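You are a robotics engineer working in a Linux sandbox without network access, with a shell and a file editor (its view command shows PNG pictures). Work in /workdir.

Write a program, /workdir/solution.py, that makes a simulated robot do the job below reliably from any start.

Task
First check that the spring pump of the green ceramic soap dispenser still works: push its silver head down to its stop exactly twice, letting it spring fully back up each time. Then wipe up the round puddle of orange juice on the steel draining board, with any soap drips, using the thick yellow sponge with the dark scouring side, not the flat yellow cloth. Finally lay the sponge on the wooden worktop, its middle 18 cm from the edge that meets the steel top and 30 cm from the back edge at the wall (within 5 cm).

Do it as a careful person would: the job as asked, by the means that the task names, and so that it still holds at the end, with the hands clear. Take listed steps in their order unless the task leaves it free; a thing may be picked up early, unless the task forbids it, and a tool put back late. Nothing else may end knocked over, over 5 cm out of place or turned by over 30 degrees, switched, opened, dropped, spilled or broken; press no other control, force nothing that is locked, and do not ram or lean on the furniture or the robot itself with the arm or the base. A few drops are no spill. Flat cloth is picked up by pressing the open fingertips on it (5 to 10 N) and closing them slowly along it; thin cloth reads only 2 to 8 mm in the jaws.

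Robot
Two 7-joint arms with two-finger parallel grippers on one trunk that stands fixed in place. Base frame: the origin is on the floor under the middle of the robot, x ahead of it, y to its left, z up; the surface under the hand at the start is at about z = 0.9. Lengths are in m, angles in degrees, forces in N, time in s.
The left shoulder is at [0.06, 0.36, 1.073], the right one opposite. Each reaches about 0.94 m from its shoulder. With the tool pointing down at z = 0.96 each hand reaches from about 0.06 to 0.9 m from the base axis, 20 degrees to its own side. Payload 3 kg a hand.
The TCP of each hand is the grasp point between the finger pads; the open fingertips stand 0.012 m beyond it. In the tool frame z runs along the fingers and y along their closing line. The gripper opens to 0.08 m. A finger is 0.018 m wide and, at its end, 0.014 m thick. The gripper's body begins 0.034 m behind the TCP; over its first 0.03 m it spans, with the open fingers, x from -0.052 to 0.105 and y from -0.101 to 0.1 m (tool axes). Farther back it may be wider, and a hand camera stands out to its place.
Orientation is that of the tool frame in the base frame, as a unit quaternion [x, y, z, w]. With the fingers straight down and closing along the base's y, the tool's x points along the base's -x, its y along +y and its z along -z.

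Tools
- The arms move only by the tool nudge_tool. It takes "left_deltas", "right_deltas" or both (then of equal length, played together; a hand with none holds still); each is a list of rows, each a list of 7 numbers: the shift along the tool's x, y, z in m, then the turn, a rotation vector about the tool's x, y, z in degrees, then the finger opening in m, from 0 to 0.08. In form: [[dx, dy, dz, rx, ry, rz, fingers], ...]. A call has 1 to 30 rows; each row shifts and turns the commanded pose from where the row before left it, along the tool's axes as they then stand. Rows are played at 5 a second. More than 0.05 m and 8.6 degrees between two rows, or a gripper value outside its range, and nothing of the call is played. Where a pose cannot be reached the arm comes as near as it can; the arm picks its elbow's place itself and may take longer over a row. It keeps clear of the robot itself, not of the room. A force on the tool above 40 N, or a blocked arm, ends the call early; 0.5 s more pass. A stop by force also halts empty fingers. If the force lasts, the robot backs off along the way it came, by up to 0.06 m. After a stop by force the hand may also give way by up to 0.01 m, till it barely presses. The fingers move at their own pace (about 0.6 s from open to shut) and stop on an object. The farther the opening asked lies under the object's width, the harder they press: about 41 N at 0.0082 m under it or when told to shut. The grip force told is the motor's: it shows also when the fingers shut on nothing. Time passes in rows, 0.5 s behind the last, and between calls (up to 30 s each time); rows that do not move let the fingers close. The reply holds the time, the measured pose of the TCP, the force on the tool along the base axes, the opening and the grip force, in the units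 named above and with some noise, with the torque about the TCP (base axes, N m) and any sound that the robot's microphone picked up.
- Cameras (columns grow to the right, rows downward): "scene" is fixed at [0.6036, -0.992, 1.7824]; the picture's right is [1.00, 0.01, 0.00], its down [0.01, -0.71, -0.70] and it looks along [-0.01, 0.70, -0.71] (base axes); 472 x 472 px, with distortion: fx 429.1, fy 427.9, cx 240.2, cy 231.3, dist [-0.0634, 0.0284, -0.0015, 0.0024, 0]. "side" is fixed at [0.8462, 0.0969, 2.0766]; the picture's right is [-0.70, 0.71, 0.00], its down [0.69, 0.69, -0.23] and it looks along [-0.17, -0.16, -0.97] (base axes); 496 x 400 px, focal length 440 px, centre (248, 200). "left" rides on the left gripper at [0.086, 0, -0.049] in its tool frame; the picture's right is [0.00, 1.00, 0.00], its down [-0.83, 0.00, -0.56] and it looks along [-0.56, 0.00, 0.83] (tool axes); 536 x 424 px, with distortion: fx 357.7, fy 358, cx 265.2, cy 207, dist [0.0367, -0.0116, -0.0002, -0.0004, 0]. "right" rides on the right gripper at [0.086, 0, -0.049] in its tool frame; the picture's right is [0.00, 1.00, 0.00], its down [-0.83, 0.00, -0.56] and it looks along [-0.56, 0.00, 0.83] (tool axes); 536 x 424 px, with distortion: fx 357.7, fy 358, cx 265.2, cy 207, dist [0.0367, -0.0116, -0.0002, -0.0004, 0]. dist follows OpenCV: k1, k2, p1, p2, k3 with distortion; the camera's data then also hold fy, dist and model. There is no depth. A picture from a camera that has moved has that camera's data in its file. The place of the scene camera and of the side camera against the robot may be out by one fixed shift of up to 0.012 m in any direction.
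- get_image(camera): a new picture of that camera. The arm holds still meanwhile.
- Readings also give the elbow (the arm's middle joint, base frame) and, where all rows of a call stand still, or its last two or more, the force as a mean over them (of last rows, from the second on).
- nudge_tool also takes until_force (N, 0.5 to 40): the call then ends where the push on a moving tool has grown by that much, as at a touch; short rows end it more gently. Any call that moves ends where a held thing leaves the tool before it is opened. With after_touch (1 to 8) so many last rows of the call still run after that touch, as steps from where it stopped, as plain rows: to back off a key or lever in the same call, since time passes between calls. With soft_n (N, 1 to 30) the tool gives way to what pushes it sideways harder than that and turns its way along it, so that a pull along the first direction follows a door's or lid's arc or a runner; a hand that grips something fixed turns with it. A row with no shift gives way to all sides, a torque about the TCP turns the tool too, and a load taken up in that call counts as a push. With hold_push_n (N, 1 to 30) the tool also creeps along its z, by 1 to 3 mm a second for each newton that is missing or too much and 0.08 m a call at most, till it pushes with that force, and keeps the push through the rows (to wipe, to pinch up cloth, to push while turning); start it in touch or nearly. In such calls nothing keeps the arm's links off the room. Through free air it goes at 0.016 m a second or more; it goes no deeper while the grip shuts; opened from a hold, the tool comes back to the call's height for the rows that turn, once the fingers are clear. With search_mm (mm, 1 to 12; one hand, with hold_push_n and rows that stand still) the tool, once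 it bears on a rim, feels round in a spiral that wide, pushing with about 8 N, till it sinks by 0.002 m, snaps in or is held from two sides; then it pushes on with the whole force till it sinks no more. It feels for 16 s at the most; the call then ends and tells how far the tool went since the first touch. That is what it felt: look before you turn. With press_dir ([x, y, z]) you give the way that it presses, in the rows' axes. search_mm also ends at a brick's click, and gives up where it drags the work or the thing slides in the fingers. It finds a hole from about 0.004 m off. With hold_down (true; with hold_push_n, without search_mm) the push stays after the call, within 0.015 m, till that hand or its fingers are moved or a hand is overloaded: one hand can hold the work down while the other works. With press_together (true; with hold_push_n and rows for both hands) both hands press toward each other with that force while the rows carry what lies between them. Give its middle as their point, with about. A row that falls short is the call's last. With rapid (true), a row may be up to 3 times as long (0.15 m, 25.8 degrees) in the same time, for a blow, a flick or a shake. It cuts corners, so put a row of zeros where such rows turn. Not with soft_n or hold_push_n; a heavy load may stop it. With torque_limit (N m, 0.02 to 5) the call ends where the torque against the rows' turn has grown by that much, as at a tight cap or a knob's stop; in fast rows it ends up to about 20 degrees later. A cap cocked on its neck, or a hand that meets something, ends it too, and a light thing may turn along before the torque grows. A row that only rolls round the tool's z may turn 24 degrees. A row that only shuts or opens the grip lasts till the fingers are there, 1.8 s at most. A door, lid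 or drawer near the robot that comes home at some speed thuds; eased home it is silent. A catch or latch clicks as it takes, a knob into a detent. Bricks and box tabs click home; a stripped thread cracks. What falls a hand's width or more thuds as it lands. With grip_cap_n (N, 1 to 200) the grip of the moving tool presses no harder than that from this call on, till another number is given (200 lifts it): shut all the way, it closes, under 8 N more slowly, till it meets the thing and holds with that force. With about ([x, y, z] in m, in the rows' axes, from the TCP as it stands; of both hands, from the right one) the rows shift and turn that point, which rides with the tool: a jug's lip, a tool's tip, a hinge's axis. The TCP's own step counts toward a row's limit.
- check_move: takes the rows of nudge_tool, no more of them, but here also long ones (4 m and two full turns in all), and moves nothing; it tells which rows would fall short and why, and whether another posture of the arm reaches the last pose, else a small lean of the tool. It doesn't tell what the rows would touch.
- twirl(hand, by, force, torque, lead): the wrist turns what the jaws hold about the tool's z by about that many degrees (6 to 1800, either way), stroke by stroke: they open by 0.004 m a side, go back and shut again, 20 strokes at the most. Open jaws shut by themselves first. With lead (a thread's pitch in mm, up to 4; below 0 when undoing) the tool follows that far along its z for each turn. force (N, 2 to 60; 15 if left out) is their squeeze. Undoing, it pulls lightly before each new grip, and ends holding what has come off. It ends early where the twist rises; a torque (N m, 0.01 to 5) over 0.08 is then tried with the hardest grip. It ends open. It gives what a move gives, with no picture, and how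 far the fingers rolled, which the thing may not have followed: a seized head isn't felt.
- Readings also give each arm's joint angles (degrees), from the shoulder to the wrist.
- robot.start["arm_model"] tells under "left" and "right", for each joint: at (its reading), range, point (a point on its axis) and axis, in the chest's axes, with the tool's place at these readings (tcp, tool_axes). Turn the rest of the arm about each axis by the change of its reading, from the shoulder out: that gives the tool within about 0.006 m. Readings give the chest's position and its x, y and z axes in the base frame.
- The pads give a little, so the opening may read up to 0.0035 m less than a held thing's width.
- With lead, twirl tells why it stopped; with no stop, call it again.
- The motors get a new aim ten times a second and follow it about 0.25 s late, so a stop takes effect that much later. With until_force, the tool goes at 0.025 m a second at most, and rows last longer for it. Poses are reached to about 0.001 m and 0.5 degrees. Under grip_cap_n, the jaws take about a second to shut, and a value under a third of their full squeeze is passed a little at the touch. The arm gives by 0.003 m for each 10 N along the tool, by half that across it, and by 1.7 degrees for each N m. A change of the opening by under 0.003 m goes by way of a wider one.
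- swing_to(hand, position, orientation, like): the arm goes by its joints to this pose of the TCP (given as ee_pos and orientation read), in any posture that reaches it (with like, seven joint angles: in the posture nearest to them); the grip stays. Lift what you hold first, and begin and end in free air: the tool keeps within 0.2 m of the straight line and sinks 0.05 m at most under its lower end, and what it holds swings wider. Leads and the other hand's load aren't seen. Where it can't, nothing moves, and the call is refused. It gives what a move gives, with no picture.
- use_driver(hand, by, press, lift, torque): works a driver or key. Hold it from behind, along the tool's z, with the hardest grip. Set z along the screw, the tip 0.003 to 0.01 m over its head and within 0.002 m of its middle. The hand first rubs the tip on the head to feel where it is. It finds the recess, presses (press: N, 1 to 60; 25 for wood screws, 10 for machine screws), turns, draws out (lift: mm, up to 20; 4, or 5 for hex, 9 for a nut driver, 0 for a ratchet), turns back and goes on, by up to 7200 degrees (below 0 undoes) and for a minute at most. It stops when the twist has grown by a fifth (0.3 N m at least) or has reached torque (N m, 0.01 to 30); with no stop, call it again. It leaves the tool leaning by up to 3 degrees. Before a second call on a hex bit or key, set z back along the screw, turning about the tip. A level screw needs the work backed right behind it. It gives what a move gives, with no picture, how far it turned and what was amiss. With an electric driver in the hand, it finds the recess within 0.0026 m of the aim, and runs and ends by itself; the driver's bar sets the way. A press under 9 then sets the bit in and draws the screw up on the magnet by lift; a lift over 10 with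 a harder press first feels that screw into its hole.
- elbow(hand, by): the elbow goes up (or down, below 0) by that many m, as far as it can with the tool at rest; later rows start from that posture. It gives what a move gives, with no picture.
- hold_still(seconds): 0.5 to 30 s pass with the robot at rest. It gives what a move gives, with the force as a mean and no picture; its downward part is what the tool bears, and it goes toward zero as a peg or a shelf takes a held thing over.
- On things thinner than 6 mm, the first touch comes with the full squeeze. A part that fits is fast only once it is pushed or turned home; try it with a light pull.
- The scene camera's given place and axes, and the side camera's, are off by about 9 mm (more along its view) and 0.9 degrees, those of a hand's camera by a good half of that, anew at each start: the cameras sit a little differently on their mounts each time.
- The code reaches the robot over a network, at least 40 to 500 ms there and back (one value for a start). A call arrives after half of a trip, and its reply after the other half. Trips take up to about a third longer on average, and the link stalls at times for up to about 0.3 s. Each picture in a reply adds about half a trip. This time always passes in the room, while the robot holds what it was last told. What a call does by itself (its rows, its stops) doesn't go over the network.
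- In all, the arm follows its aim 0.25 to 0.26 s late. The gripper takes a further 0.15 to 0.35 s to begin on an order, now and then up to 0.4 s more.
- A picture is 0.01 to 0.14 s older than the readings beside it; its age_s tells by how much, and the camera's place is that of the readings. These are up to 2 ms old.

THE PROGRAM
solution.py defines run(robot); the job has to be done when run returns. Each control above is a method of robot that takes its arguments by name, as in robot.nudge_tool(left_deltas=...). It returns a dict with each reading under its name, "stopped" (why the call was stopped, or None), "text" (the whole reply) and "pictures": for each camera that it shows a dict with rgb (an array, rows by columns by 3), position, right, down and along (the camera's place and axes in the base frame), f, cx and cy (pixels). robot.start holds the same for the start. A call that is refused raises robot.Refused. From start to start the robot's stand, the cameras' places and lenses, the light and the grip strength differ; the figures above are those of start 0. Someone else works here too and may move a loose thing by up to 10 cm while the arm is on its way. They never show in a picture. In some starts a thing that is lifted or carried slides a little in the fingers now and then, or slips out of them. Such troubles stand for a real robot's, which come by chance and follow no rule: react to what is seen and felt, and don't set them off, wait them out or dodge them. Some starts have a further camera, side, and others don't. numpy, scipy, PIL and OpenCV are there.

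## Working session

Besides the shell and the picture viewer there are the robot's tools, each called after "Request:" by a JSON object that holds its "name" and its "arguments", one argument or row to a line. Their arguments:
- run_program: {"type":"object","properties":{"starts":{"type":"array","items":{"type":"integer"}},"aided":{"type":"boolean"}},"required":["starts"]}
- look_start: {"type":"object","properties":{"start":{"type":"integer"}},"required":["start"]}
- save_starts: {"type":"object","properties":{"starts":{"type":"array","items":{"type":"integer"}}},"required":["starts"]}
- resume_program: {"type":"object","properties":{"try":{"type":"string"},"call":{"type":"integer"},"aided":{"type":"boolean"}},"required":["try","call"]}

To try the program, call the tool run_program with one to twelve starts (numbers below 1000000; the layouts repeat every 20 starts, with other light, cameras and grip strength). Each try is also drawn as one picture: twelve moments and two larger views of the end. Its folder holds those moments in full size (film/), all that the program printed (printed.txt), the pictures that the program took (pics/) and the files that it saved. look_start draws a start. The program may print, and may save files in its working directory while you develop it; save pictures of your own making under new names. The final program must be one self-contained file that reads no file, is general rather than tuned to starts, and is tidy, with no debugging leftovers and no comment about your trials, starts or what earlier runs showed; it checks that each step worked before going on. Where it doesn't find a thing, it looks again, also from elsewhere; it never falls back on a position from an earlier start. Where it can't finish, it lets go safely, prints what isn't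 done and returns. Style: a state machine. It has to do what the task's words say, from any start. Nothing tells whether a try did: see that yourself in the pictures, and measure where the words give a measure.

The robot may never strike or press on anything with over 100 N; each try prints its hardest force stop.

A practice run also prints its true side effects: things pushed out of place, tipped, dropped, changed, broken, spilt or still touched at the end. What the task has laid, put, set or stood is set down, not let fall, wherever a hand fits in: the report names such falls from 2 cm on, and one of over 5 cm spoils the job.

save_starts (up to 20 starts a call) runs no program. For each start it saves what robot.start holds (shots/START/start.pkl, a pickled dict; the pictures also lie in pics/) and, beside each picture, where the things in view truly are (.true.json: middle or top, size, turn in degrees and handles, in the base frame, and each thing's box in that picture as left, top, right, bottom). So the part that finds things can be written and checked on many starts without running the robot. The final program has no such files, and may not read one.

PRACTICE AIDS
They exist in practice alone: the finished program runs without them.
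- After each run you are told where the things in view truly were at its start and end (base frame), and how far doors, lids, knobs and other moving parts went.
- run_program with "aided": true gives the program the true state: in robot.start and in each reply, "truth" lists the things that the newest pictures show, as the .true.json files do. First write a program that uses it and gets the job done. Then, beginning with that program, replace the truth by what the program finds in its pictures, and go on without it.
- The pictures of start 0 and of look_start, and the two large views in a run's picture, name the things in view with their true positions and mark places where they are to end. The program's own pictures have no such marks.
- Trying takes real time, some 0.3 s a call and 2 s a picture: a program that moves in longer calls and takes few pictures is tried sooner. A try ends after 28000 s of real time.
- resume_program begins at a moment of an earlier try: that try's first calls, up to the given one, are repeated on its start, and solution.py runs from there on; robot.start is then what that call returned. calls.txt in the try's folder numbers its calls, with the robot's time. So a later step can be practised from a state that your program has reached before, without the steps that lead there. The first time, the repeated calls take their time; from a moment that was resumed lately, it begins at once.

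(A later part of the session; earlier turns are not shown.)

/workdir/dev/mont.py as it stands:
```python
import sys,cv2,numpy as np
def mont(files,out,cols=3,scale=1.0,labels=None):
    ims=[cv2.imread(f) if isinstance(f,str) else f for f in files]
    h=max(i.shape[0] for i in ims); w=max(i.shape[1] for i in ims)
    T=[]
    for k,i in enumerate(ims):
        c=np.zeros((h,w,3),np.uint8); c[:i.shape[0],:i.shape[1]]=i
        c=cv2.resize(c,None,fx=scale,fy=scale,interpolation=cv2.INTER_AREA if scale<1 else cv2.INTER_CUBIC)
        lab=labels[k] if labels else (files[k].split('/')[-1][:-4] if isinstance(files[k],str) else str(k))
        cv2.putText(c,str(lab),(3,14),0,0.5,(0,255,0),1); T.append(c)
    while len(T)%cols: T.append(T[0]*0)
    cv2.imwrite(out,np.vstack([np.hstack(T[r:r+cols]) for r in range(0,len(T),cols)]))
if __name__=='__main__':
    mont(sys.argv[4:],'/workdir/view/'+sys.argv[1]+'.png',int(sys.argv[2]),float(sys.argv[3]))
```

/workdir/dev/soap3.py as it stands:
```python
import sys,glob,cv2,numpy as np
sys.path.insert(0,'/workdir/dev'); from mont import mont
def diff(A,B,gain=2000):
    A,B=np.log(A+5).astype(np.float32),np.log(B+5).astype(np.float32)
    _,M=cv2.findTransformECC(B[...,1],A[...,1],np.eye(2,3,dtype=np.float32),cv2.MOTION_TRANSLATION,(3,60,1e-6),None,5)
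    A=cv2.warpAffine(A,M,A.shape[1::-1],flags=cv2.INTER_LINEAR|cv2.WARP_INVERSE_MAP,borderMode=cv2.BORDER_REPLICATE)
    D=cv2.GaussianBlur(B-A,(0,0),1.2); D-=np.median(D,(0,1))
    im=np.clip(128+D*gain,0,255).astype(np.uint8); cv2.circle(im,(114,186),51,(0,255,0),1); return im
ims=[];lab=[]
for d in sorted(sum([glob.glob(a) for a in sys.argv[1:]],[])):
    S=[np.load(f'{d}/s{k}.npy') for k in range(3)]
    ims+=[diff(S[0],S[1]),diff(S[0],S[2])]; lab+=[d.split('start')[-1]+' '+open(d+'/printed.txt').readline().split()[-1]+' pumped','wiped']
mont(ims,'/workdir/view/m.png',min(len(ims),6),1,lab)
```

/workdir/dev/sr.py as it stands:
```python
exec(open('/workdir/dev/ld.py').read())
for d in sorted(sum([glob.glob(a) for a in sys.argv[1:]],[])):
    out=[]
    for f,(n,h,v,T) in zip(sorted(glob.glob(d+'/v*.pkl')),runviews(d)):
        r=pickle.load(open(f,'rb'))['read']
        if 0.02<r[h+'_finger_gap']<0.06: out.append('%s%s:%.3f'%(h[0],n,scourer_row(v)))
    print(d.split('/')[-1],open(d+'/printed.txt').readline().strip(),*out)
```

Request:
{"name": "run_program", "arguments": {
  "starts": [112,113,120,114,123,115],
  "aided": true
}}

```text
start 112: the program ran to its end; ended at 345 s after 147 calls; force stops 0; side effects: none; picture: runs/014_start112/film.png
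truly, at the start (base frame, m): soap pump middle [0.53, -0.03, 1.053], slid to -0.0 (shut 0.0, open 0.016); scouring sponge middle [0.807, 0.153, 0.924]; narrow wooden worktop top [0.57, -0.48, 0.9], turned -90.0 degrees; tumbler middle [0.47, -0.41, 0.946], turned -90.0 degrees; soap dispenser middle [0.545, -0.03, 0.96], turned -90.0 degrees; tap spout middle [0.698, 0.498, 1.173], turned to 35.1 degrees (shut 35.0, open -45.0); mug middle [0.43, -0.57, 0.947], turned 150.0 degrees; dish brush middle [0.61, -0.51, 0.92], turned -78.0 degrees
truly, at the end (base frame, m): soap pump middle [0.53, -0.03, 1.053], slid to -0.0 (shut 0.0, open 0.016); scouring sponge middle [0.607, -0.312, 0.921]; narrow wooden worktop top [0.57, -0.48, 0.9], turned -90.0 degrees; soap dispenser middle [0.545, -0.03, 0.96], turned -90.0 degrees; sponge cloth middle [0.746, 0.13, 0.899]; tap spout middle [0.698, 0.498, 1.173], turned to 35.1 degrees (shut 35.0, open -45.0); tumbler middle [0.47, -0.41, 0.946], turned -90.0 degrees
truly, parts that move: soap pump slides from 0 (shut) to 16 (open) mm: -0 at the start, -0 to 16 on the way, -0 at the end; tap spout turns from 35 (shut) to -45 (open) degrees: 35.1 at the start, 35.1 to 35.1 on the way, 35.1 at the end
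scenario A
The sponge lies 0.166 m from the steel and 0.299 m from the wall.
Done.

start 113: the program ran to its end; ended at 361 s after 141 calls; force stops 0; side effects: none; picture: runs/014_start113/film.png
truly, at the start (base frame, m): soap pump middle [0.53, 0.02, 1.053], slid to -0.0 (shut 0.0, open 0.016); scouring sponge middle [0.807, 0.203, 0.924]; narrow wooden worktop top [0.57, -0.43, 0.9], turned -90.0 degrees; soap dispenser middle [0.545, 0.02, 0.96], turned -90.0 degrees; tumbler middle [0.47, -0.36, 0.946], turned -90.0 degrees; tap spout middle [0.698, 0.548, 1.173], turned to 35.1 degrees (shut 35.0, open -45.0)
truly, at the end (base frame, m): soap pump middle [0.53, 0.019, 1.053], slid to -0.0 (shut 0.0, open 0.016); scouring sponge middle [0.611, -0.258, 0.921]; narrow wooden worktop top [0.57, -0.43, 0.9], turned -90.0 degrees; soap dispenser middle [0.545, 0.019, 0.96], turned -90.0 degrees; sponge cloth middle [0.747, 0.18, 0.899]; tumbler middle [0.47, -0.36, 0.946], turned -90.0 degrees; tap spout middle [0.698, 0.548, 1.173], turned to 35.1 degrees (shut 35.0, open -45.0)
truly, parts that move: soap pump slides from 0 (shut) to 16 (open) mm: -0 at the start, -0 to 16 on the way, -0 at the end; tap spout turns from 35 (shut) to -45 (open) degrees: 35.1 at the start, 35.1 to 35.1 on the way, 35.1 at the end; tap mixer knob turns from 0 (shut) to 60 (open) degrees: 0 at the start, 0 to 0 on the way, 0 at the end; glass cleaner spray trigger turns from 0 (shut) to 20 (open) degrees: -0 at the start, -0 to -0 on the way, -0 at the end
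scenario A
The sponge lies 0.165 m from the steel and 0.299 m from the wall.
Done.

start 120: the program ran to its end; ended at 444 s after 175 calls; force stops 0; side effects: none; picture: runs/014_start120/film.png
truly, at the start (base frame, m): soap pump middle [0.58, 0.02, 1.053], slid to -0.0 (shut 0.0, open 0.016); scouring sponge middle [0.857, 0.203, 0.924]; narrow wooden worktop top [0.62, -0.43, 0.9], turned -90.0 degrees; tumbler middle [0.52, -0.36, 0.946], turned -90.0 degrees; glass cleaner spray trigger middle [0.868, -0.528, 1.125], turned to -0.0 degrees (shut 0.0, open 20.0); dish brush middle [0.66, -0.46, 0.92], turned -78.0 degrees; mug middle [0.48, -0.52, 0.947], turned 150.0 degrees; soap dispenser middle [0.595, 0.02, 0.96], turned -90.0 degrees; tap spout middle [0.748, 0.548, 1.173], turned to 35.1 degrees (shut 35.0, open -45.0); sink plug middle [0.875, -0.275, 0.915], turned -90.0 degrees
truly, at the end (base frame, m): soap pump middle [0.588, 0.025, 1.053], slid to -0.0 (shut 0.0, open 0.016); scouring sponge middle [0.639, -0.272, 0.921]; narrow wooden worktop top [0.62, -0.43, 0.9], turned -90.0 degrees; soap dispenser middle [0.603, 0.024, 0.96], turned -95.0 degrees; sponge cloth middle [0.798, 0.18, 0.899]; tumbler middle [0.52, -0.36, 0.946], turned -90.0 degrees
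truly, parts that move: soap pump slides from 0 (shut) to 16 (open) mm: -0 at the start, -0 to 16 on the way, -0 at the end; glass cleaner spray trigger turns from 0 (shut) to 20 (open) degrees: -0 at the start, -0 to -0 on the way, -0 at the end; tap spout turns from 35 (shut) to -45 (open) degrees: 35.1 at the start, 35.1 to 35.1 on the way, 35.1 at the end; tap mixer knob turns from 0 (shut) to 60 (open) degrees: 0 at the start, 0 to 0 on the way, 0 at the end
scenario A
The sponge lies 0.165 m from the steel and 0.301 m from the wall.
Done.

start 114: the program ran to its end; ended at 485 s after 274 calls; force stops 0; side effects: none; picture: runs/014_start114/film.png
truly, at the start (base frame, m): soap pump middle [0.53, -0.03, 1.053], slid to -0.0 (shut 0.0, open 0.016); scouring sponge middle [0.807, 0.153, 0.924]; narrow wooden worktop top [0.57, -0.48, 0.9], turned -90.0 degrees; tumbler middle [0.47, -0.41, 0.946], turned -90.0 degrees; soap dispenser middle [0.545, -0.03, 0.96], turned -90.0 degrees; glass cleaner spray trigger middle [0.818, -0.578, 1.125], turned to -0.0 degrees (shut 0.0, open 20.0); tap spout middle [0.698, 0.498, 1.173], turned to 35.1 degrees (shut 35.0, open -45.0)
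truly, at the end (base frame, m): soap pump middle [0.53, -0.03, 1.053], slid to -0.0 (shut 0.0, open 0.016); scouring sponge middle [0.617, -0.313, 0.932]; narrow wooden worktop top [0.57, -0.48, 0.9], turned -90.0 degrees; soap dispenser middle [0.545, -0.03, 0.96], turned -90.0 degrees; sponge cloth middle [0.747, 0.13, 0.899]; tap spout middle [0.698, 0.498, 1.173], turned to 35.1 degrees (shut 35.0, open -45.0); tumbler middle [0.47, -0.41, 0.946], turned -90.0 degrees
truly, parts that move: soap pump slides from 0 (shut) to 16 (open) mm: -0 at the start, -0 to 16 on the way, -0 at the end; glass cleaner spray trigger turns from 0 (shut) to 20 (open) degrees: -0 at the start, -0 to -0 on the way, -0 at the end; tap spout turns from 35 (shut) to -45 (open) degrees: 35.1 at the start, 35.1 to 35.1 on the way, 35.1 at the end; tap lever turns from 0 (shut) to 32 (open) degrees: 0 at the start, 0 to 0 on the way, 0 at the end
scenario slide:0.012:0.004:1
VERIFY: the sponge does not lie at its place
SURVEY: cannot see the sponge
SURVEY: cannot see the sponge
SURVEY: cannot see the sponge
SURVEY: cannot see the sponge
SURVEY: cannot see the sponge
SURVEY: cannot see the sponge
SURVEY: cannot see the sponge
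SURVEY: cannot see the sponge
Not done: laying the sponge on the worktop

start 123: the program ran to its end; ended at 413 s after 183 calls; force stops 0; side effects: none; picture: runs/014_start123/film.png
truly, at the start (base frame, m): soap pump middle [0.58, 0.02, 1.053], slid to -0.0 (shut 0.0, open 0.016); scouring sponge middle [0.857, 0.203, 0.924]; narrow wooden worktop top [0.62, -0.43, 0.9], turned -90.0 degrees; tap spout middle [0.748, 0.548, 1.173], turned to 35.1 degrees (shut 35.0, open -45.0); bottle cap middle [0.864, 0.513, 1.07], turned -43.0 degrees; tumbler middle [0.52, -0.36, 0.946], turned -90.0 degrees; glass cleaner spray trigger middle [0.868, -0.528, 1.125], turned to -0.0 degrees (shut 0.0, open 20.0); soap dispenser middle [0.595, 0.02, 0.96], turned -90.0 degrees; sponge cloth middle [0.797, 0.179, 0.899]
truly, at the end (base frame, m): soap pump middle [0.586, 0.024, 1.053], slid to -0.0 (shut 0.0, open 0.016); scouring sponge middle [0.646, -0.262, 0.921]; narrow wooden worktop top [0.62, -0.43, 0.9], turned -90.0 degrees; soap dispenser middle [0.601, 0.023, 0.96], turned -94.0 degrees; sponge cloth middle [0.798, 0.18, 0.899]; tumbler middle [0.52, -0.36, 0.946], turned -90.0 degrees
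truly, parts that move: soap pump slides from 0 (shut) to 16 (open) mm: -0 at the start, -0 to 16 on the way, -0 at the end; tap spout turns from 35 (shut) to -45 (open) degrees: 35.1 at the start, 35.1 to 35.1 on the way, 35.1 at the end; glass cleaner spray trigger turns from 0 (shut) to 20 (open) degrees: -0 at the start, -0 to -0 on the way, -0 at the end; tap lever turns from 0 (shut) to 32 (open) degrees: 0 at the start, 0 to 0 on the way, 0 at the end; tap mixer knob turns from 0 (shut) to 60 (open) degrees: 0 at the start, 0 to 0 on the way, 0 at the end
scenario tilt:15:1
The sponge lies 0.166 m from the steel and 0.300 m from the wall.
Done.

start 115: the program ran to its end; ended at 440 s after 174 calls; force stops 0; side effects: none; picture: runs/014_start115/film.png
truly, at the start (base frame, m): soap pump middle [0.53, 0.02, 1.053], slid to -0.0 (shut 0.0, open 0.016); scouring sponge middle [0.807, 0.203, 0.924]; narrow wooden worktop top [0.57, -0.43, 0.9], turned -90.0 degrees; soap dispenser middle [0.545, 0.02, 0.96], turned -90.0 degrees; tumbler middle [0.47, -0.36, 0.946], turned -90.0 degrees; tap spout middle [0.698, 0.548, 1.173], turned to 35.1 degrees (shut 35.0, open -45.0); sponge cloth middle [0.747, 0.179, 0.899]; bottle cap middle [0.813, 0.514, 1.07], turned -43.0 degrees
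truly, at the end (base frame, m): soap pump middle [0.536, 0.024, 1.053], slid to -0.0 (shut 0.0, open 0.016); scouring sponge middle [0.59, -0.265, 0.921]; narrow wooden worktop top [0.57, -0.43, 0.9], turned -90.0 degrees; soap dispenser middle [0.551, 0.023, 0.96], turned -94.0 degrees; sponge cloth middle [0.748, 0.18, 0.899]; power button middle [0.281, -0.113, 0.79], slid to -0.0 (shut 0.0, open 0.002); tap spout middle [0.698, 0.548, 1.173], turned to 35.1 degrees (shut 35.0, open -45.0); tumbler middle [0.47, -0.36, 0.946], turned -90.0 degrees
truly, parts that move: soap pump slides from 0 (shut) to 16 (open) mm: -0 at the start, -0 to 16 on the way, -0 at the end; tap spout turns from 35 (shut) to -45 (open) degrees: 35.1 at the start, 35.1 to 35.1 on the way, 35.1 at the end; power button slides from 0 (shut) to 2 (open) mm: -0 at the start, -0 to -0 on the way, -0 at the end
scenario slide:-0.012:0.002:2
The sponge lies 0.163 m from the steel and 0.300 m from the wall.
Done.
```

```bash
cd /workdir/dev; python3 sr.py '/workdir/runs/014*'; for d in /workdir/runs/014*; do echo $d; grep -E "^[A-Z#]|!!" $d/log.txt | tr '\n' ' '; echo; done; python3 soap3.py '/workdir/runs/014*'
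```

```text
014_start112 scenario A lv11:0.025 rv19:0.442 rv20:0.369 rv25:0.419 rv26:0.380 rv27:0.377
014_start113 scenario A lv11:0.020 rv19:0.528 rv20:0.478 rv21:0.467 rv26:0.542 rv27:0.484
014_start114 scenario slide:0.012:0.004:1 lv11:0.098 rv19:0.534 rv20:0.464 rv25:0.439 rv26:0.358 rv31:0.059 rv32:0.584 rv33:0.148 rv34:0.590
014_start115 scenario slide:-0.012:0.002:2 lv11:0.185 rv19:0.411 rv20:0.324 rv21:0.375 rv22:0.319 rv23:0.321 rv28:0.383 rv29:0.316 rv34:0.383
014_start120 scenario A lv11:0.067 rv19:0.327 rv20:0.266 rv25:0.333 rv26:0.266 rv31:0.347
014_start123 scenario tilt:15:1 lv11:0.048 rv19:0.344 rv20:0.302 rv21:0.296 rv22:0.179 rv23:0.145 rv24:0.151 rv29:0.375 rv30:0.313 rv35:0.361
/workdir/runs/014_start112
SURVEY AIM FEEL PUSH FEEL PUSH FEEL APPROACH GRASP HAND_OVER SURVEY APPROACH GRASP WIPE HAND_OVER SURVEY APPROACH GRASP WIPE WIPE WIPE INSPECT LAY VERIFY RECOVER 
/workdir/runs/014_start113
SURVEY AIM FEEL PUSH FEEL PUSH FEEL APPROACH GRASP HAND_OVER SURVEY APPROACH GRASP WIPE WIPE HAND_OVER SURVEY APPROACH GRASP WIPE WIPE INSPECT LAY VERIFY RECOVER 
/workdir/runs/014_start114
SURVEY AIM FEEL PUSH FEEL PUSH FEEL APPROACH GRASP HAND_OVER SURVEY APPROACH GRASP WIPE HAND_OVER SURVEY APPROACH GRASP WIPE HAND_OVER SURVEY APPROACH GRASP WIPE ## sliding ## done WIPE WIPE INSPECT LAY VERIFY   !! Trouble('the sponge does not lie at its place') RECOVER SURVEY   !! Trouble('cannot see the sponge') RECOVER SURVEY   !! Trouble('cannot see the sponge') RECOVER SURVEY   !! Trouble('cannot see the sponge') RECOVER SURVEY   !! Trouble('cannot see the sponge') RECOVER SURVEY   !! Trouble('cannot see the sponge') RECOVER SURVEY   !! Trouble('cannot see the sponge') RECOVER SURVEY   !! Trouble('cannot see the sponge') RECOVER SURVEY   !! Trouble('cannot see the sponge')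 RECOVER RECOVER 
/workdir/runs/014_start115
SURVEY AIM FEEL PUSH FEEL PUSH FEEL APPROACH GRASP HAND_OVER SURVEY APPROACH GRASP ## sliding ## done WIPE HAND_OVER SURVEY APPROACH GRASP WIPE HAND_OVER SURVEY APPROACH GRASP WIPE WIPE WIPE INSPECT LAY VERIFY RECOVER 
/workdir/runs/014_start120
SURVEY AIM FEEL PUSH FEEL PUSH FEEL APPROACH GRASP HAND_OVER SURVEY APPROACH GRASP WIPE HAND_OVER SURVEY APPROACH GRASP WIPE HAND_OVER SURVEY APPROACH GRASP WIPE WIPE WIPE INSPECT LAY VERIFY RECOVER 
/workdir/runs/014_start123
SURVEY AIM FEEL PUSH FEEL PUSH FEEL APPROACH GRASP HAND_OVER SURVEY APPROACH GRASP WIPE ## sliding ## done WIPE HAND_OVER SURVEY APPROACH GRASP WIPE HAND_OVER SURVEY APPROACH GRASP WIPE WIPE INSPECT LAY VERIFY RECOVER 
```

```bash
cd /workdir/dev; awk '/^GRASP/{n++} n>=2' /workdir/runs/014_start120/log.txt | grep -v "truth scouring" | cut -c1-190 | head -110
```

```text
GRASP
  t152.1 r 7  [0.3661, -0.0237, 0.9882] F [1.0, -0.1, 0.0] g 0.0798 0.1 J [6, -20, 47, 153, -7, 27, 57] 
  t153.2 r 1  [0.3702, -0.0246, 0.9848] F [-0.1, 0.7, 1.0] g 0.0798 0.0 J [4, -19, 47, 153, -8, 26, 58] 
  look right 18
  t157.7 r 12 ['until_force'] [0.3951, -0.0225, 0.9325] F [0.3, -0.8, 0.1] g 0.0798 0.0 J [-17, -6, 63, 150, -33, 20, 76] 
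  t158.9 r 1 ['until_force'] [0.3922, -0.0235, 0.9301] F [-1.1, -0.6, 0.0] g 0.0798 0.1 J [-17, -6, 64, 150, -34, 19, 77] 
  t162.0 r 5  [0.3928, -0.023, 0.9308] F [0.01, -0.07, 2.26] g 0.0288 12.3 J [-18, -7, 64, 150, -35, 19, 78] 
  look right 19
  t164.5 r 4  [0.3917, -0.0237, 0.9482] F [-0.6, -0.4, -0.7] g 0.0291 12.9 J [-10, -11, 58, 151, -24, 20, 69] 
  = cpu 0.5   
WIPE
  t167.2 r 2  [0.3908, 0.0032, 0.9482] F [-0.3, 0.3, -0.8] g 0.0291 12.1 J [-15, -6, 64, 146, -31, 24, 77] 
  t170.3 r 16 ['until_force'] [0.3923, 0.0026, 0.9318] F [0.5, 0.0, 2.5] g 0.0291 12.9 J [-18, 0, 66, 145, -43, 25, 86] stopped in row 11 (right hand): the force on the tool changed by as mu
  t175.5 r 21 ['hold_push_n'] [0.3912, 0.154, 0.9285] F [0.58, -1.76, 5.11] g 0.0288 12.4 J [10, 29, 54, 117, -62, 50, 102] 
  t180.7 r 21 ['hold_push_n'] [0.3907, 0.0051, 0.9281] F [0.09, 2.76, 5.53] g 0.0288 12.5 J [-12, 2, 60, 145, -46, 26, 89] 
  t183.7 r 10 ['hold_push_n'] [0.4336, 0.0031, 0.9286] F [-1.9, 0.05, 5.39] g 0.0288 12.4 J [-12, 8, 56, 139, -53, 29, 89] 
  t188.9 r 21 ['hold_push_n'] [0.4343, 0.1541, 0.9279] F [0.3, -2.27, 5.27] g 0.0288 12.5 J [12, 31, 49, 113, -61, 49, 98] 
  t194.0 r 21 ['hold_push_n'] [0.4347, 0.0058, 0.9289] F [-0.03, 1.95, 4.79] g 0.0288 13.0 J [-7, 8, 51, 139, -52, 28, 88] 
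  t197.0 r 10 ['hold_push_n'] [0.3916, 0.002, 0.9282] F [2.37, 0.25, 5.37] g 0.0289 12.6 J [-6, 1, 54, 145, -45, 25, 88] 
  t198.6 r 3  [0.3913, 0.0028, 0.9464] F [0.9, 1.2, -0.1] g 0.0287 13.0 J [-5, -4, 54, 146, -35, 25, 80] 
  look right 20
  = cpu 1.5   
HAND_OVER
  t202.8 r 2  [0.396, -0.0232, 0.9461] F [0.0, -0.3, -0.7] g 0.0287 11.9 J [-4, -8, 51, 150, -31, 22, 74] 
  t203.9 r 1  [0.3961, -0.025, 0.9488] F [0.2, -0.7, 0.1] g 0.0287 12.2 J [-3, -8, 50, 150, -28, 22, 72] 
  t207.3 r 16 ['until_force'] [0.3958, -0.0243, 0.9324] F [0.4, 0.6, 1.2] g 0.0287 12.4 J [-7, -5, 52, 150, -37, 21, 80] stopped in row 12 (right hand): the force on the tool changed by as m
  t210.1 r 5  [0.3956, -0.0243, 0.9319] F [0.05, 0.23, 0.11] g 0.08 0.0 J [-7, -4, 52, 150, -38, 21, 80] 
  t213.1 r 10  [0.3168, -0.0265, 1.1157] F [0.7, 0.6, 0.0] g 0.08 0.0 J [23, -37, 32, 147, 2, 50, 52] 
  = cpu 2.3   
SURVEY
  t215.3 r 6  [0.3612, -0.1821, 1.3301] F [-0.3, 0.9, 0.5] g 0.08 0.0 J [21, -33, 6, 112, 4, 100, 26] 
  t217.6 l 7  [0.361, 0.1805, 1.3309] F [1.1, -0.1, -0.8] g 0.0801 0.0 J [18, -33, 8, 111, 4, 101, 26] 
  look left 21
  look right 22
  = cpu 0.5 Dispenser(xy=array([0.596, 0.021]), spout=np.float64(182.0)) Sponge(xy=array([ 0.4085, -0.019 ]), yaw=180.0) [ 0.638 -0.286]
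APPROACH
  t222.7 l 7  [0.316, 0.4589, 1.3495] F [-0.4, 0.2, -0.1] g 0.0801 0.1 J [13, -46, -16, 115, -12, 110, -3] 
  t225.1 r 7  [0.32, -0.0166, 1.1187] F [0.3, -0.7, -1.0] g 0.08 0.0 J [21, -35, 34, 145, 1, 51, 52] 
  look right 23
  = cpu 0.4  Sponge(xy=array([ 0.4038, -0.0252]), yaw=0.8069294095039368) 
GRASP
  t228.6 r 7  [0.3734, -0.0251, 0.9805] F [0.0, -0.1, -0.2] g 0.08 0.2 J [6, -17, 45, 153, -13, 25, 61] 
  t229.8 r 1  [0.3714, -0.0257, 0.985] F [0.2, 0.1, 0.4] g 0.08 0.1 J [7, -18, 44, 153, -12, 26, 61] 
  look right 24
  t234.4 r 13 ['until_force'] [0.3963, -0.0253, 0.9327] F [-0.4, 0.2, 0.0] g 0.08 0.1 J [-10, -5, 55, 150, -35, 20, 77] 
  t235.6 r 1 ['until_force'] [0.3962, -0.0256, 0.9297] F [-0.2, -0.2, -0.3] g 0.08 0.2 J [-11, -5, 56, 150, -38, 20, 80] 
  t239.2 r 5  [0.3967, -0.0248, 0.9301] F [0.2, -0.1, 2.44] g 0.0282 12.9 J [-11, -4, 56, 150, -39, 20, 80] 
  look right 25
  t241.8 r 4  [0.3966, -0.0251, 0.9456] F [0.2, 0.8, -0.8] g 0.0284 12.2 J [-7, -8, 53, 150, -29, 21, 72] 
  = cpu 0.4   
WIPE
  t243.9 r 2  [0.3908, 0.0054, 0.9485] F [-0.3, 0.2, -0.5] g 0.0284 12.0 J [-8, -4, 57, 146, -33, 25, 79] 
  t245.1 r 1  [0.3911, 0.0028, 0.9486] F [-0.2, -1.0, 0.0] g 0.0284 12.3 J [-8, -5, 57, 146, -34, 25, 79] 
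  t248.2 r 16 ['until_force'] [0.3916, 0.0028, 0.9319] F [1.0, 0.1, 1.6] g 0.0284 12.8 J [-10, 0, 58, 145, -44, 25, 87] stopped in row 11 (right hand): the force on the tool changed by as mu
  t253.4 r 21 ['hold_push_n'] [0.3913, 0.1542, 0.9286] F [0.29, -1.94, 4.41] g 0.0284 13.2 J [13, 27, 51, 118, -60, 49, 102] 
  t258.6 r 21 ['hold_push_n'] [0.3906, 0.0058, 0.9279] F [-0.09, 2.02, 5.12] g 0.0284 13.3 J [-5, 1, 54, 145, -46, 26, 89] 
  t261.5 r 10 ['hold_push_n'] [0.4331, 0.0024, 0.9281] F [-2.3, 0.64, 5.25] g 0.0285 13.6 J [-6, 7, 50, 140, -50, 27, 87] 
  t266.7 r 21 ['hold_push_n'] [0.4366, 0.1531, 0.9284] F [0.23, -1.45, 4.94] g 0.0284 12.7 J [15, 29, 45, 113, -58, 48, 96] 
  t271.7 r 20 ['hold_push_n'] [0.4347, 0.0051, 0.9283] F [0.04, 2.2, 5.34] g 0.0284 13.2 J [-2, 7, 46, 139, -50, 27, 87] 
  t274.7 r 10 ['hold_push_n'] [0.3912, 0.0027, 0.9284] F [2.0, 0.3, 4.77] g 0.0285 13.1 J [0, 1, 48, 145, -46, 25, 88] 
  t276.3 r 3  [0.3913, 0.0042, 0.9456] F [-0.5, 0.4, -0.4] g 0.0281 12.7 J [1, -3, 48, 146, -37, 26, 82] 
  look right 26
  = cpu 1.0   
HAND_OVER
  t280.1 r 2  [0.3959, -0.0252, 0.9497] F [0.5, 0.2, -0.3] g 0.0281 12.8 J [2, -8, 45, 150, -29, 22, 73] 
  t281.2 r 1  [0.3959, -0.0238, 0.9475] F [-0.3, -0.3, -0.4] g 0.0281 12.5 J [1, -7, 46, 150, -32, 22, 75] 
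  t284.3 r 15 ['until_force'] [0.397, -0.0235, 0.932] F [0.1, 0.1, 0.9] g 0.0281 12.6 J [-2, -4, 47, 149, -40, 22, 82] stopped in row 10 (right hand): the force on the tool changed by as muc
  t286.9 r 5  [0.3966, -0.0235, 0.9315] F [0.16, 0.12, 0.19] g 0.08 0.1 J [-2, -4, 47, 149, -40, 22, 82] 
  t289.8 r 10  [0.3186, -0.0226, 1.1143] F [0.5, -0.1, -0.6] g 0.08 0.0 J [25, -36, 31, 147, -1, 50, 54] 
  = cpu 1.9   
SURVEY
  t292.2 r 7  [0.3632, -0.1809, 1.3293] F [0.3, 1.4, 0.4] g 0.08 0.0 J [22, -32, 5, 112, 3, 101, 27] 
  t295.3 l 7  [0.3555, 0.1819, 1.3331] F [1.1, -0.5, -0.6] g 0.0801 0.0 J [17, -34, 8, 112, 5, 102, 25] 
  look left 27
  look right 28
  = cpu 0.5 Dispenser(xy=array([0.596, 0.021]), spout=np.float64(182.0)) Sponge(xy=array([ 0.4085, -0.018 ]), yaw=180.0) [ 0.638 -0.286]
APPROACH
  t300.3 l 7  [0.3234, 0.4592, 1.3446] F [0.2, -0.1, -0.7] g 0.0801 0.1 J [12, -46, -16, 115, -12, 109, -3] 
  t302.7 r 7  [0.3198, -0.0193, 1.1175] F [0.4, -0.5, -0.4] g 0.08 0.0 J [24, -35, 32, 146, -1, 51, 53] 
  look right 29
  = cpu 0.5  Sponge(xy=array([ 0.4035, -0.0245]), yaw=180.0) 
GRASP
  t306.2 r 7  [0.3711, -0.0229, 0.9845] F [-0.4, 0.0, 0.6] g 0.08 0.0 J [9, -17, 42, 152, -15, 27, 64] 
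  t307.4 r 1  [0.3732, -0.0242, 0.9856] F [-0.8, 1.1, -1.2] g 0.08 0.0 J [10, -17, 41, 152, -15, 26, 63] 
  look right 30
  t312.0 r 12 ['until_force'] [0.3945, -0.024, 0.9292] F [0.2, 0.1, 0.7] g 0.08 0.1 J [-5, -4, 50, 149, -40, 21, 82] 
  t315.3 r 5  [0.3941, -0.0236, 0.9292] F [0.22, -0.16, 2.22] g 0.0285 12.8 J [-5, -4, 50, 150, -40, 21, 82] 
  look right 31
  t317.9 r 4  [0.3949, -0.0239, 0.9472] F [-0.6, -0.2, -0.4] g 0.0284 12.5 J [-2, -8, 48, 150, -30, 22, 74] 
  = cpu 0.5   
WIPE
  t320.5 r 2  [0.3915, 0.0035, 0.9497] F [0.1, 1.1, -0.1] g 0.0284 12.6 J [-2, -4, 51, 146, -34, 25, 80] 
  t323.6 r 16 ['until_force'] [0.3918, 0.0029, 0.9317] F [0.0, 0.2, 1.9] g 0.0285 12.4 J [-3, 0, 52, 145, -44, 25, 86] stopped in row 11 (right hand): the force on the tool changed by as muc
  t328.8 r 21 ['hold_push_n'] [0.3914, 0.1555, 0.9278] F [0.26, -1.92, 4.67] g 0.0284 13.1 J [16, 26, 47, 118, -58, 47, 100] 
  t334.0 r 21 ['hold_push_n'] [0.391, 0.0052, 0.9275] F [0.02, 2.27, 5.06] g 0.0284 13.2 J [0, 1, 48, 145, -46, 25, 89] 
  t337.0 r 10 ['hold_push_n'] [0.4333, 0.0027, 0.928] F [-2.27, 0.13, 4.99] g 0.0284 13.6 J [-1, 7, 45, 140, -50, 28, 87] 
  t342.2 r 21 ['hold_push_n'] [0.4356, 0.1537, 0.928] F [0.26, -1.9, 4.32] g 0.0284 13.2 J [18, 28, 42, 114, -56, 46, 96] 
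  t347.4 r 21 ['hold_push_n'] [0.434, 0.0051, 0.9276] F [-0.13, 2.22, 4.73] g 0.0284 12.9 J [3, 7, 42, 140, -50, 26, 87] 
  t350.3 r 10 ['hold_push_n'] [0.3916, 0.0025, 0.9275] F [2.2, 0.11, 5.29] g 0.0284 13.3 J [4, 1, 44, 145, -46, 25, 88] 
  t351.9 r 3  [0.3895, 0.0044, 0.9469] F [-1.3, -0.2, 0.9] g 0.0284 12.2 J [5, -3, 44, 146, -36, 26, 81] 
  = cpu 1.5   
WIPE
  t355.5 r 10  [0.514, -0.0542, 0.9468] F [-0.3, 0.5, -0.2] g 0.0284 13.3 J [11, 5, 23, 142, 6, 10, -14] 
  t356.6 r 1  [0.5126, -0.0552, 0.9478] F [-0.5, -0.4, -0.4] g 0.0284 12.2 J [11, 5, 23, 143, 7, 10, -15] 
  t359.9 r 15 ['until_force'] [0.5126, -0.0562, 0.9315] F [-0.7, 0.0, 1.2] g 0.0285 13.4 J [12, 7, 22, 143, 5, 8, -14] stopped in row 11 (right hand): the force on the tool changed by as muc
  t362.5 r 8 ['hold_push_n'] [0.5291, -0.0386, 0.9286] F [-2.09, -2.32, 3.81] g 0.0282 13.3 J [14, 11, 20, 138, 1, 9, -10] 
      truth soap pump ([0.582, 0.021, 1.053], -0.0, None) 
      truth soap dispenser ([0.597, 0.021, 0.96], None, None) 
  t367.6 r 21 ['hold_push_n'] [0.5249, 0.076, 0.9276] F [-2.31, -1.24, 5.23] g 0.0282 13.2 J [57, 25, -10, 108, -25, 49, 103] 
      truth soap pump ([0.586, 0.024, 1.053], -0.0, None) 
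```

View /workdir/view/m.png

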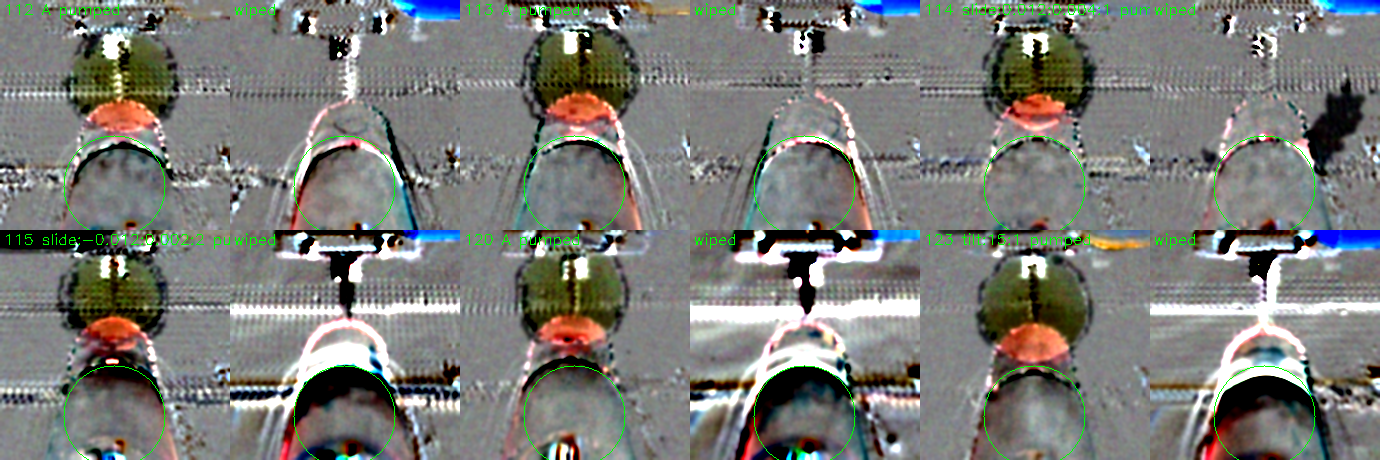

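```bash
cd /workdir/dev; awk '/^GRASP/{n++} n>=4' /workdir/runs/014_start114/log.txt | cut -c1-200 | head -100; python3 - <<'EOF'
import sys; sys.path.insert(0,'/workdir/dev')
from mont import mont
import cv2
ims=[];lab=[]
for k in (29,30,31,32,33,34,36,38,39):
    ims.append(cv2.imread(f'/workdir/runs/014_start114/v{k}.png')); lab.append(f'v{k}')
mont(ims,'/workdir/view/m.png',3,0.8,lab)
EOF
```

```text
GRASP
  t258.5 r 7  [0.4854, 0.1039, 0.9851] F [-0.2, 0.1, 0.9] g 0.0799 0.1 J [-71, -41, 114, 104, 16, 59, 85] 
  t259.3 r 1  [0.4868, 0.102, 0.9848] F [0.3, 0.3, 0.2] g 0.0799 0.0 J [-72, -41, 114, 104, 16, 59, 85] 
  look right 30
  t262.8 r 12 ['until_force'] [0.5027, 0.086, 0.9304] F [0.2, 1.5, 2.0] g 0.08 0.6 J [-76, -44, 119, 107, 19, 52, 83] 
      truth scouring sponge ([0.516, 0.081, 0.927], None, 0.962) [[0.57, 0.071, 0.931], [0.518, 0.134, 0.919], [0.461, 0.092, 0.924], [0.515, 0.026, 0.93]]
  t265.8 r 5  [0.502, 0.0858, 0.9305] F [0.5, 0.52, 2.05] g 0.0282 12.6 J [-76, -44, 118, 108, 19, 52, 83] 
      truth scouring sponge ([0.51, 0.077, 0.93], None, 0.97) [[0.564, 0.067, 0.927], [0.496, 0.122, 0.933], [0.462, 0.091, 0.932], [0.505, 0.026, 0.944]]
  look right 31
  t267.3 r 4  [0.5032, 0.0847, 0.9477] F [0.4, -0.5, 0.1] g 0.0283 11.0 J [-75, -42, 117, 107, 17, 53, 84] 
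      truth scouring sponge ([0.511, 0.075, 0.944], None, 0.985) [[0.564, 0.065, 0.936], [0.496, 0.12, 0.946], [0.463, 0.089, 0.95], [0.509, 0.026, 0.963]]
  = cpu 0.4   
WIPE
  t271.7 r 14  [0.3043, 0.0071, 0.9489] F [0.5, -0.4, 0.6] g 0.0282 10.6 J [-21, -32, 85, 143, 13, 49, 96] 
      truth scouring sponge ([0.312, -0.002, 0.944], None, 0.985) [[0.365, -0.011, 0.934], [0.297, 0.043, 0.947], [0.265, 0.011, 0.943], [0.312, -0.051, 0.964]]
  t274.1 r 16 ['until_force'] [0.3049, 0.0069, 0.9352] F [0.0, 0.1, 2.3] g 0.0282 11.0 J [-24, -32, 88, 143, 14, 46, 97] stopped in row 9 (right hand): the force on the tool changed by as much as was 
      truth scouring sponge ([0.313, -0.002, 0.932], None, 0.972) [[0.366, -0.011, 0.922], [0.298, 0.043, 0.934], [0.265, 0.011, 0.93], [0.312, -0.051, 0.951]]
  t278.5 r 19 ['hold_push_n'] [0.4009, 0.1014, 0.9295] F [-0.82, -1.15, 3.77] g 0.028 10.4 J [-59, -40, 113, 117, 17, 52, 92] 
      truth scouring sponge ([0.408, 0.092, 0.928], None, 0.97) [[0.461, 0.081, 0.916], [0.394, 0.137, 0.927], [0.361, 0.105, 0.927], [0.414, 0.044, 0.943]]
  t282.9 r 19 ['hold_push_n'] [0.3058, 0.0055, 0.9281] F [1.45, 1.36, 4.76] g 0.0281 11.0 J [-25, -33, 90, 144, 15, 45, 96] 
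      truth scouring sponge ([0.315, -0.002, 0.927], None, 0.969) [[0.369, -0.01, 0.924], [0.3, 0.041, 0.929], [0.265, 0.004, 0.929], [0.313, -0.053, 0.944]]
  t285.5 r 10 ['hold_push_n'] [0.3345, -0.0238, 0.9287] F [-0.87, 2.04, 5.26] g 0.0281 10.9 J [-27, -32, 87, 146, 14, 43, 92] 
      truth scouring sponge ([0.342, -0.031, 0.927], None, 0.966) [[0.395, -0.039, 0.916], [0.329, 0.013, 0.931], [0.294, -0.019, 0.926], [0.343, -0.081, 0.944]]
  t289.9 r 19 ['hold_push_n'] [0.4307, 0.0686, 0.9265] F [-1.26, -1.25, 4.32] g 0.0281 10.3 J [-62, -39, 113, 120, 17, 49, 88] 
      truth scouring sponge ([0.437, 0.058, 0.926], None, 0.968) [[0.489, 0.045, 0.912], [0.418, 0.104, 0.934], [0.391, 0.066, 0.935], [0.443, 0.012, 0.943]]
  t294.2 r 19 ['hold_push_n'] [0.3355, -0.0225, 0.9272] F [1.32, 1.19, 4.58] g 0.0281 11.7 J [-27, -32, 88, 146, 15, 42, 92] 
      truth scouring sponge ([0.345, -0.03, 0.927], None, 0.968) [[0.399, -0.038, 0.925], [0.33, 0.013, 0.928], [0.295, -0.024, 0.928], [0.342, -0.081, 0.943]]
  t296.8 r 10 ['hold_push_n'] [0.3056, 0.0046, 0.927] F [2.0, -1.42, 5.22] g 0.0281 11.5 J [-25, -34, 90, 144, 16, 46, 96] 
      truth scouring sponge ([0.315, -0.005, 0.928], None, 0.975) [[0.369, -0.015, 0.927], [0.292, 0.039, 0.93], [0.265, 0.004, 0.926], [0.318, -0.052, 0.946]]
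  t298.0 r 3  [0.3044, 0.0048, 0.9462] F [0.4, 0.3, 0.0] g 0.0279 10.2 J [-21, -34, 85, 143, 16, 49, 95] 
      truth scouring sponge ([0.313, -0.004, 0.943], None, 0.986) [[0.366, -0.014, 0.935], [0.297, 0.04, 0.942], [0.264, 0.002, 0.95], [0.318, -0.052, 0.958]]
  = cpu 1.2   
## sliding
  look right 32
      truth scouring sponge ([0.312, -0.004, 0.943], None, 0.986) [[0.366, -0.014, 0.935], [0.297, 0.04, 0.942], [0.264, 0.003, 0.95], [0.318, -0.052, 0.958]]
  t300.5 r 15 ['until_force'] [0.3043, 0.0049, 0.935] F [-0.3, 0.2, 1.6] g 0.0282 10.6 J [-23, -33, 88, 143, 16, 47, 95] stopped in row 9 (right hand): the force on the tool changed by as much as was 
      truth scouring sponge ([0.313, -0.004, 0.933], None, 0.975) [[0.366, -0.014, 0.924], [0.298, 0.041, 0.932], [0.265, 0.009, 0.93], [0.319, -0.052, 0.947]]
  t302.7 r 5  [0.3046, 0.0048, 0.9348] F [-0.08, 0.01, 1.0] g 0.0796 0.0 J [-23, -33, 88, 143, 16, 47, 94] 
      truth scouring sponge ([0.311, -0.005, 0.935], None, 0.977) [[0.365, -0.017, 0.929], [0.31, 0.045, 0.914], [0.257, 0.006, 0.941], [0.313, -0.057, 0.957]]
  t304.1 r 4  [0.3126, -0.0034, 0.9378] F [-0.2, -0.3, 0.3] g 0.0796 0.0 J [-23, -33, 86, 144, 16, 47, 94] 
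      truth scouring sponge ([0.315, -0.009, 0.933], None, 0.971) [[0.368, -0.019, 0.921], [0.311, 0.043, 0.917], [0.262, 0.001, 0.946], [0.32, -0.062, 0.95]]
  t306.4 r 5  [0.3128, -0.0034, 0.9383] F [0.21, 0.18, 0.66] g 0.0284 9.5 J [-23, -33, 86, 144, 16, 47, 94] 
      truth scouring sponge ([0.317, -0.007, 0.934], None, 0.972) [[0.366, -0.014, 0.916], [0.307, 0.041, 0.922], [0.267, -0.002, 0.95], [0.327, -0.056, 0.947]]
  look right 33
  t308.0 r 4  [0.3129, -0.0041, 0.9553] F [0.4, 0.0, -0.4] g 0.0284 8.7 J [-20, -34, 82, 143, 15, 49, 93] 
      truth scouring sponge ([0.317, -0.008, 0.951], None, 0.989) [[0.366, -0.015, 0.933], [0.305, 0.04, 0.937], [0.267, -0.003, 0.967], [0.327, -0.056, 0.964]]
  t309.4 r 4  [0.3052, 0.0053, 0.9471] F [0.0, 0.3, -0.8] g 0.0284 9.6 J [-21, -34, 85, 143, 16, 49, 95] 
      truth scouring sponge ([0.309, 0.001, 0.942], None, 0.98) [[0.359, -0.006, 0.925], [0.298, 0.049, 0.929], [0.26, 0.006, 0.959], [0.32, -0.047, 0.956]]
  look right 34
## done
WIPE
  t313.8 r 16  [0.4629, -0.1086, 0.9485] F [-0.2, 0.1, 0.0] g 0.0284 9.0 J [26, -6, 8, 154, 26, 10, -34] 
      truth scouring sponge ([0.467, -0.105, 0.944], None, 0.982) [[0.515, -0.095, 0.957], [0.474, -0.055, 0.927], [0.419, -0.116, 0.931], [0.462, -0.154, 0.96]]
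  t314.6 r 1  [0.4657, -0.1088, 0.948] F [-0.1, 0.8, -0.1] g 0.0284 9.4 J [26, -5, 8, 154, 26, 9, -34] 
      truth scouring sponge ([0.47, -0.105, 0.943], None, 0.982) [[0.518, -0.095, 0.957], [0.477, -0.056, 0.926], [0.422, -0.116, 0.93], [0.465, -0.154, 0.96]]
  t316.9 r 15 ['until_force'] [0.4657, -0.1086, 0.936] F [-0.3, 0.0, 1.5] g 0.0284 9.3 J [27, -3, 8, 154, 29, 7, -36] stopped in row 9 (right hand): the force on the tool changed by as much as was ask
      truth scouring sponge ([0.47, -0.105, 0.932], None, 0.97) [[0.518, -0.094, 0.946], [0.477, -0.055, 0.914], [0.421, -0.116, 0.919], [0.465, -0.154, 0.949]]
  t319.1 r 8 ['hold_push_n'] [0.482, -0.0917, 0.9327] F [-1.14, -0.77, 2.87] g 0.0284 8.9 J [27, 0, 9, 150, 27, 8, -35] 
      truth scouring sponge ([0.486, -0.089, 0.929], None, 0.966) [[0.534, -0.078, 0.943], [0.495, -0.04, 0.909], [0.437, -0.099, 0.918], [0.481, -0.137, 0.947]]
  t323.9 r 21 ['hold_push_n'] [0.4737, 0.0225, 0.9283] F [-0.86, -1.9, 4.74] g 0.0283 8.7 J [40, 14, 7, 124, -36, 46, 110] 
      truth scouring sponge ([0.477, 0.017, 0.927], None, 0.964) [[0.528, 0.013, 0.917], [0.455, 0.06, 0.908], [0.429, 0.019, 0.934], [0.495, -0.026, 0.944]]
  t328.7 r 21 ['hold_push_n'] [0.4818, -0.0914, 0.9296] F [-1.99, 1.8, 5.06] g 0.0283 9.6 J [23, 1, 13, 150, 28, 6, -36] 
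      truth scouring sponge ([0.484, -0.086, 0.928], None, 0.967) [[0.534, -0.081, 0.948], [0.489, -0.035, 0.916], [0.436, -0.088, 0.912], [0.48, -0.137, 0.94]]
  t330.9 r 8 ['hold_push_n'] [0.4658, -0.1079, 0.9298] F [0.39, 2.55, 4.81] g 0.0283 9.7 J [23, -2, 13, 154, 33, 6, -40] 
      truth scouring sponge ([0.47, -0.103, 0.928], None, 0.968) [[0.518, -0.094, 0.944], [0.477, -0.052, 0.914], [0.422, -0.111, 0.915], [0.464, -0.154, 0.94]]
  t337.4 r 30 ['hold_push_n'] [0.4538, 0.0345, 0.9277] F [-1.01, -1.4, 4.93] g 0.0279 9.0 J [17, 16, 34, 124, -43, 50, 116] 
      truth scouring sponge ([0.457, 0.029, 0.926], None, 0.964) [[0.508, 0.025, 0.917], [0.435, 0.072, 0.907], [0.409, 0.031, 0.934], [0.476, -0.014, 0.943]]
  t343.8 r 29 ['hold_push_n'] [0.4645, -0.1065, 0.93] F [-0.9, 1.92, 4.44] g 0.0282 9.4 J [24, -2, 13, 154, 32, 7, -39] 
      truth scouring sponge ([0.467, -0.101, 0.928], None, 0.967) [[0.517, -0.097, 0.95], [0.474, -0.05, 0.916], [0.419, -0.102, 0.912], [0.462, -0.152, 0.94]]
  t346.0 r 8 ['hold_push_n'] [0.4823, -0.0926, 0.93] F [-1.96, -0.38, 4.75] g 0.0282 9.6 J [23, 1, 12, 150, 26, 7, -34] 
      truth scouring sponge ([0.485, -0.089, 0.928], None, 0.965) [[0.535, -0.083, 0.949], [0.493, -0.039, 0.91], [0.436, -0.094, 0.909], [0.481, -0.138, 0.944]]
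  t350.9 r 21 ['hold_push_n'] [0.4735, 0.0221, 0.9285] F [-1.12, -1.55, 4.55] g 0.0281 8.8 J [38, 14, 9, 124, -36, 45, 110] 
      truth scouring sponge ([0.477, 0.017, 0.927], None, 0.964) [[0.528, 0.012, 0.917], [0.455, 0.06, 0.908], [0.429, 0.018, 0.934], [0.495, -0.027, 0.944]]
  t355.7 r 21 ['hold_push_n'] [0.4811, -0.091, 0.9298] F [-1.31, 1.05, 4.36] g 0.028 9.9 J [22, 1, 14, 150, 28, 7, -35] 
      truth scouring sponge ([0.483, -0.085, 0.928], None, 0.967) [[0.534, -0.08, 0.949], [0.489, -0.034, 0.916], [0.435, -0.087, 0.911], [0.479, -0.136, 0.94]]
  t357.9 r 8 ['hold_push_n'] [0.4658, -0.1081, 0.9297] F [0.86, 2.31, 4.41] g 0.028 9.3 J [22, -2, 14, 154, 32, 7, -38] 
      truth scouring sponge ([0.47, -0.102, 0.928], None, 0.968) [[0.518, -0.094, 0.944], [0.478, -0.052, 0.914], [0.422, -0.11, 0.915], [0.464, -0.153, 0.94]]
  t359.1 r 3  [0.4647, -0.1096, 0.9457] F [0.0, -0.6, -0.6] g 0.0283 9.2 J [20, -5, 15, 154, 28, 10, -36] 
      truth scouring sponge ([0.469, -0.105, 0.942], None, 0.98) [[0.518, -0.095, 0.956], [0.477, -0.056, 0.925], [0.421, -0.116, 0.927], [0.463, -0.155, 0.957]]
  = cpu 0.9   
WIPE
  = cpu 0.0   
INSPECT
  t362.3 r 10  [0.5083, -0.2155, 0.9484] F [0.9, 1.0, -0.1] g 0.0283 9.1 J [-23, -9, 42, 156, -12, 9, 30] 
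      truth scouring sponge ([0.514, -0.216, 0.944], None, 0.983) [[0.556, -0.242, 0.959], [0.555, -0.186, 0.927], [0.473, -0.19, 0.93], [0.476, -0.247, 0.96]]
  t364.4 l 7  [0.3584, 0.1794, 1.3287] F [-0.4, -0.2, -0.6] g 0.0793 0.1 J [58, -35, -17, 112, -10, 102, 42] 
  look left 35
  t367.3 l 7  [0.3208, 0.4578, 1.3508] F [-1.1, 0.0, 0.5] g 0.0793 0.1 J [50, -57, -28, 112, -26, 119, 21] 
  = cpu 0.8   
LAY
  t371.8 r 14  [0.6007, -0.3076, 0.9474] F [0.1, 0.4, -0.6] g 0.0283 9.0 J [20, 11, -9, 124, -26, 53, 118] 
      truth scouring sponge ([0.601, -0.313, 0.943], None, 0.981) [[0.63, -0.354, 0.925], [0.627, -0.272, 0.929], [0.57, -0.275, 0.959], [0.574, -0.355, 0.957]]
  t372.6 r 1  [0.6032, -0.3059, 0.9479] F [0.6, 0.2, -0.7] g 0.0283 9.4 J [20, 12, -9, 123, -26, 53, 119] 
      truth scouring sponge ([0.603, -0.312, 0.943], None, 0.982) [[0.633, -0.353, 0.926], [0.629, -0.271, 0.929], [0.572, -0.273, 0.959], [0.576, -0.353, 0.958]]
  t374.7 r 15 ['until_force'] [0.6029, -0.3049, 0.9378] F [1.0, -0.6, 2.4] g 0.0282 9.1 J [24, 13, -12, 123, -26, 52, 119] stopped in row 8 (right hand): the force on the tool changed by as much as wa
      truth scouring sponge ([0.603, -0.311, 0.934], None, 0.972) [[0.634, -0.352, 0.916], [0.629, -0.27, 0.921], [0.572, -0.272, 0.951], [0.577, -0.353, 0.948]]
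  t377.3 r 5  [0.6024, -0.3056, 0.9381] F [0.26, -0.08, 1.39] g 0.0801 0.0 J [24, 13, -12, 123, -26, 52, 119] 
      truth scouring sponge ([0.601, -0.312, 0.936], None, 0.974) [[0.63, -0.356, 0.919], [0.63, -0.272, 0.912], [0.572, -0.268, 0.952], [0.572, -0.353, 0.959]]
  t379.9 r 10  [0.6033, -0.2291, 1.1146] F [0.1, -0.4, 0.5] g 0.0801 0.0 J [28, 5, -8, 106, -21, 78, 116] 
      truth scouring sponge ([0.617, -0.313, 0.932], None, 0.964) [[0.639, -0.357, 0.914], [0.635, -0.269, 0.912], [0.595, -0.27, 0.95], [0.599, -0.358, 0.952]]
```

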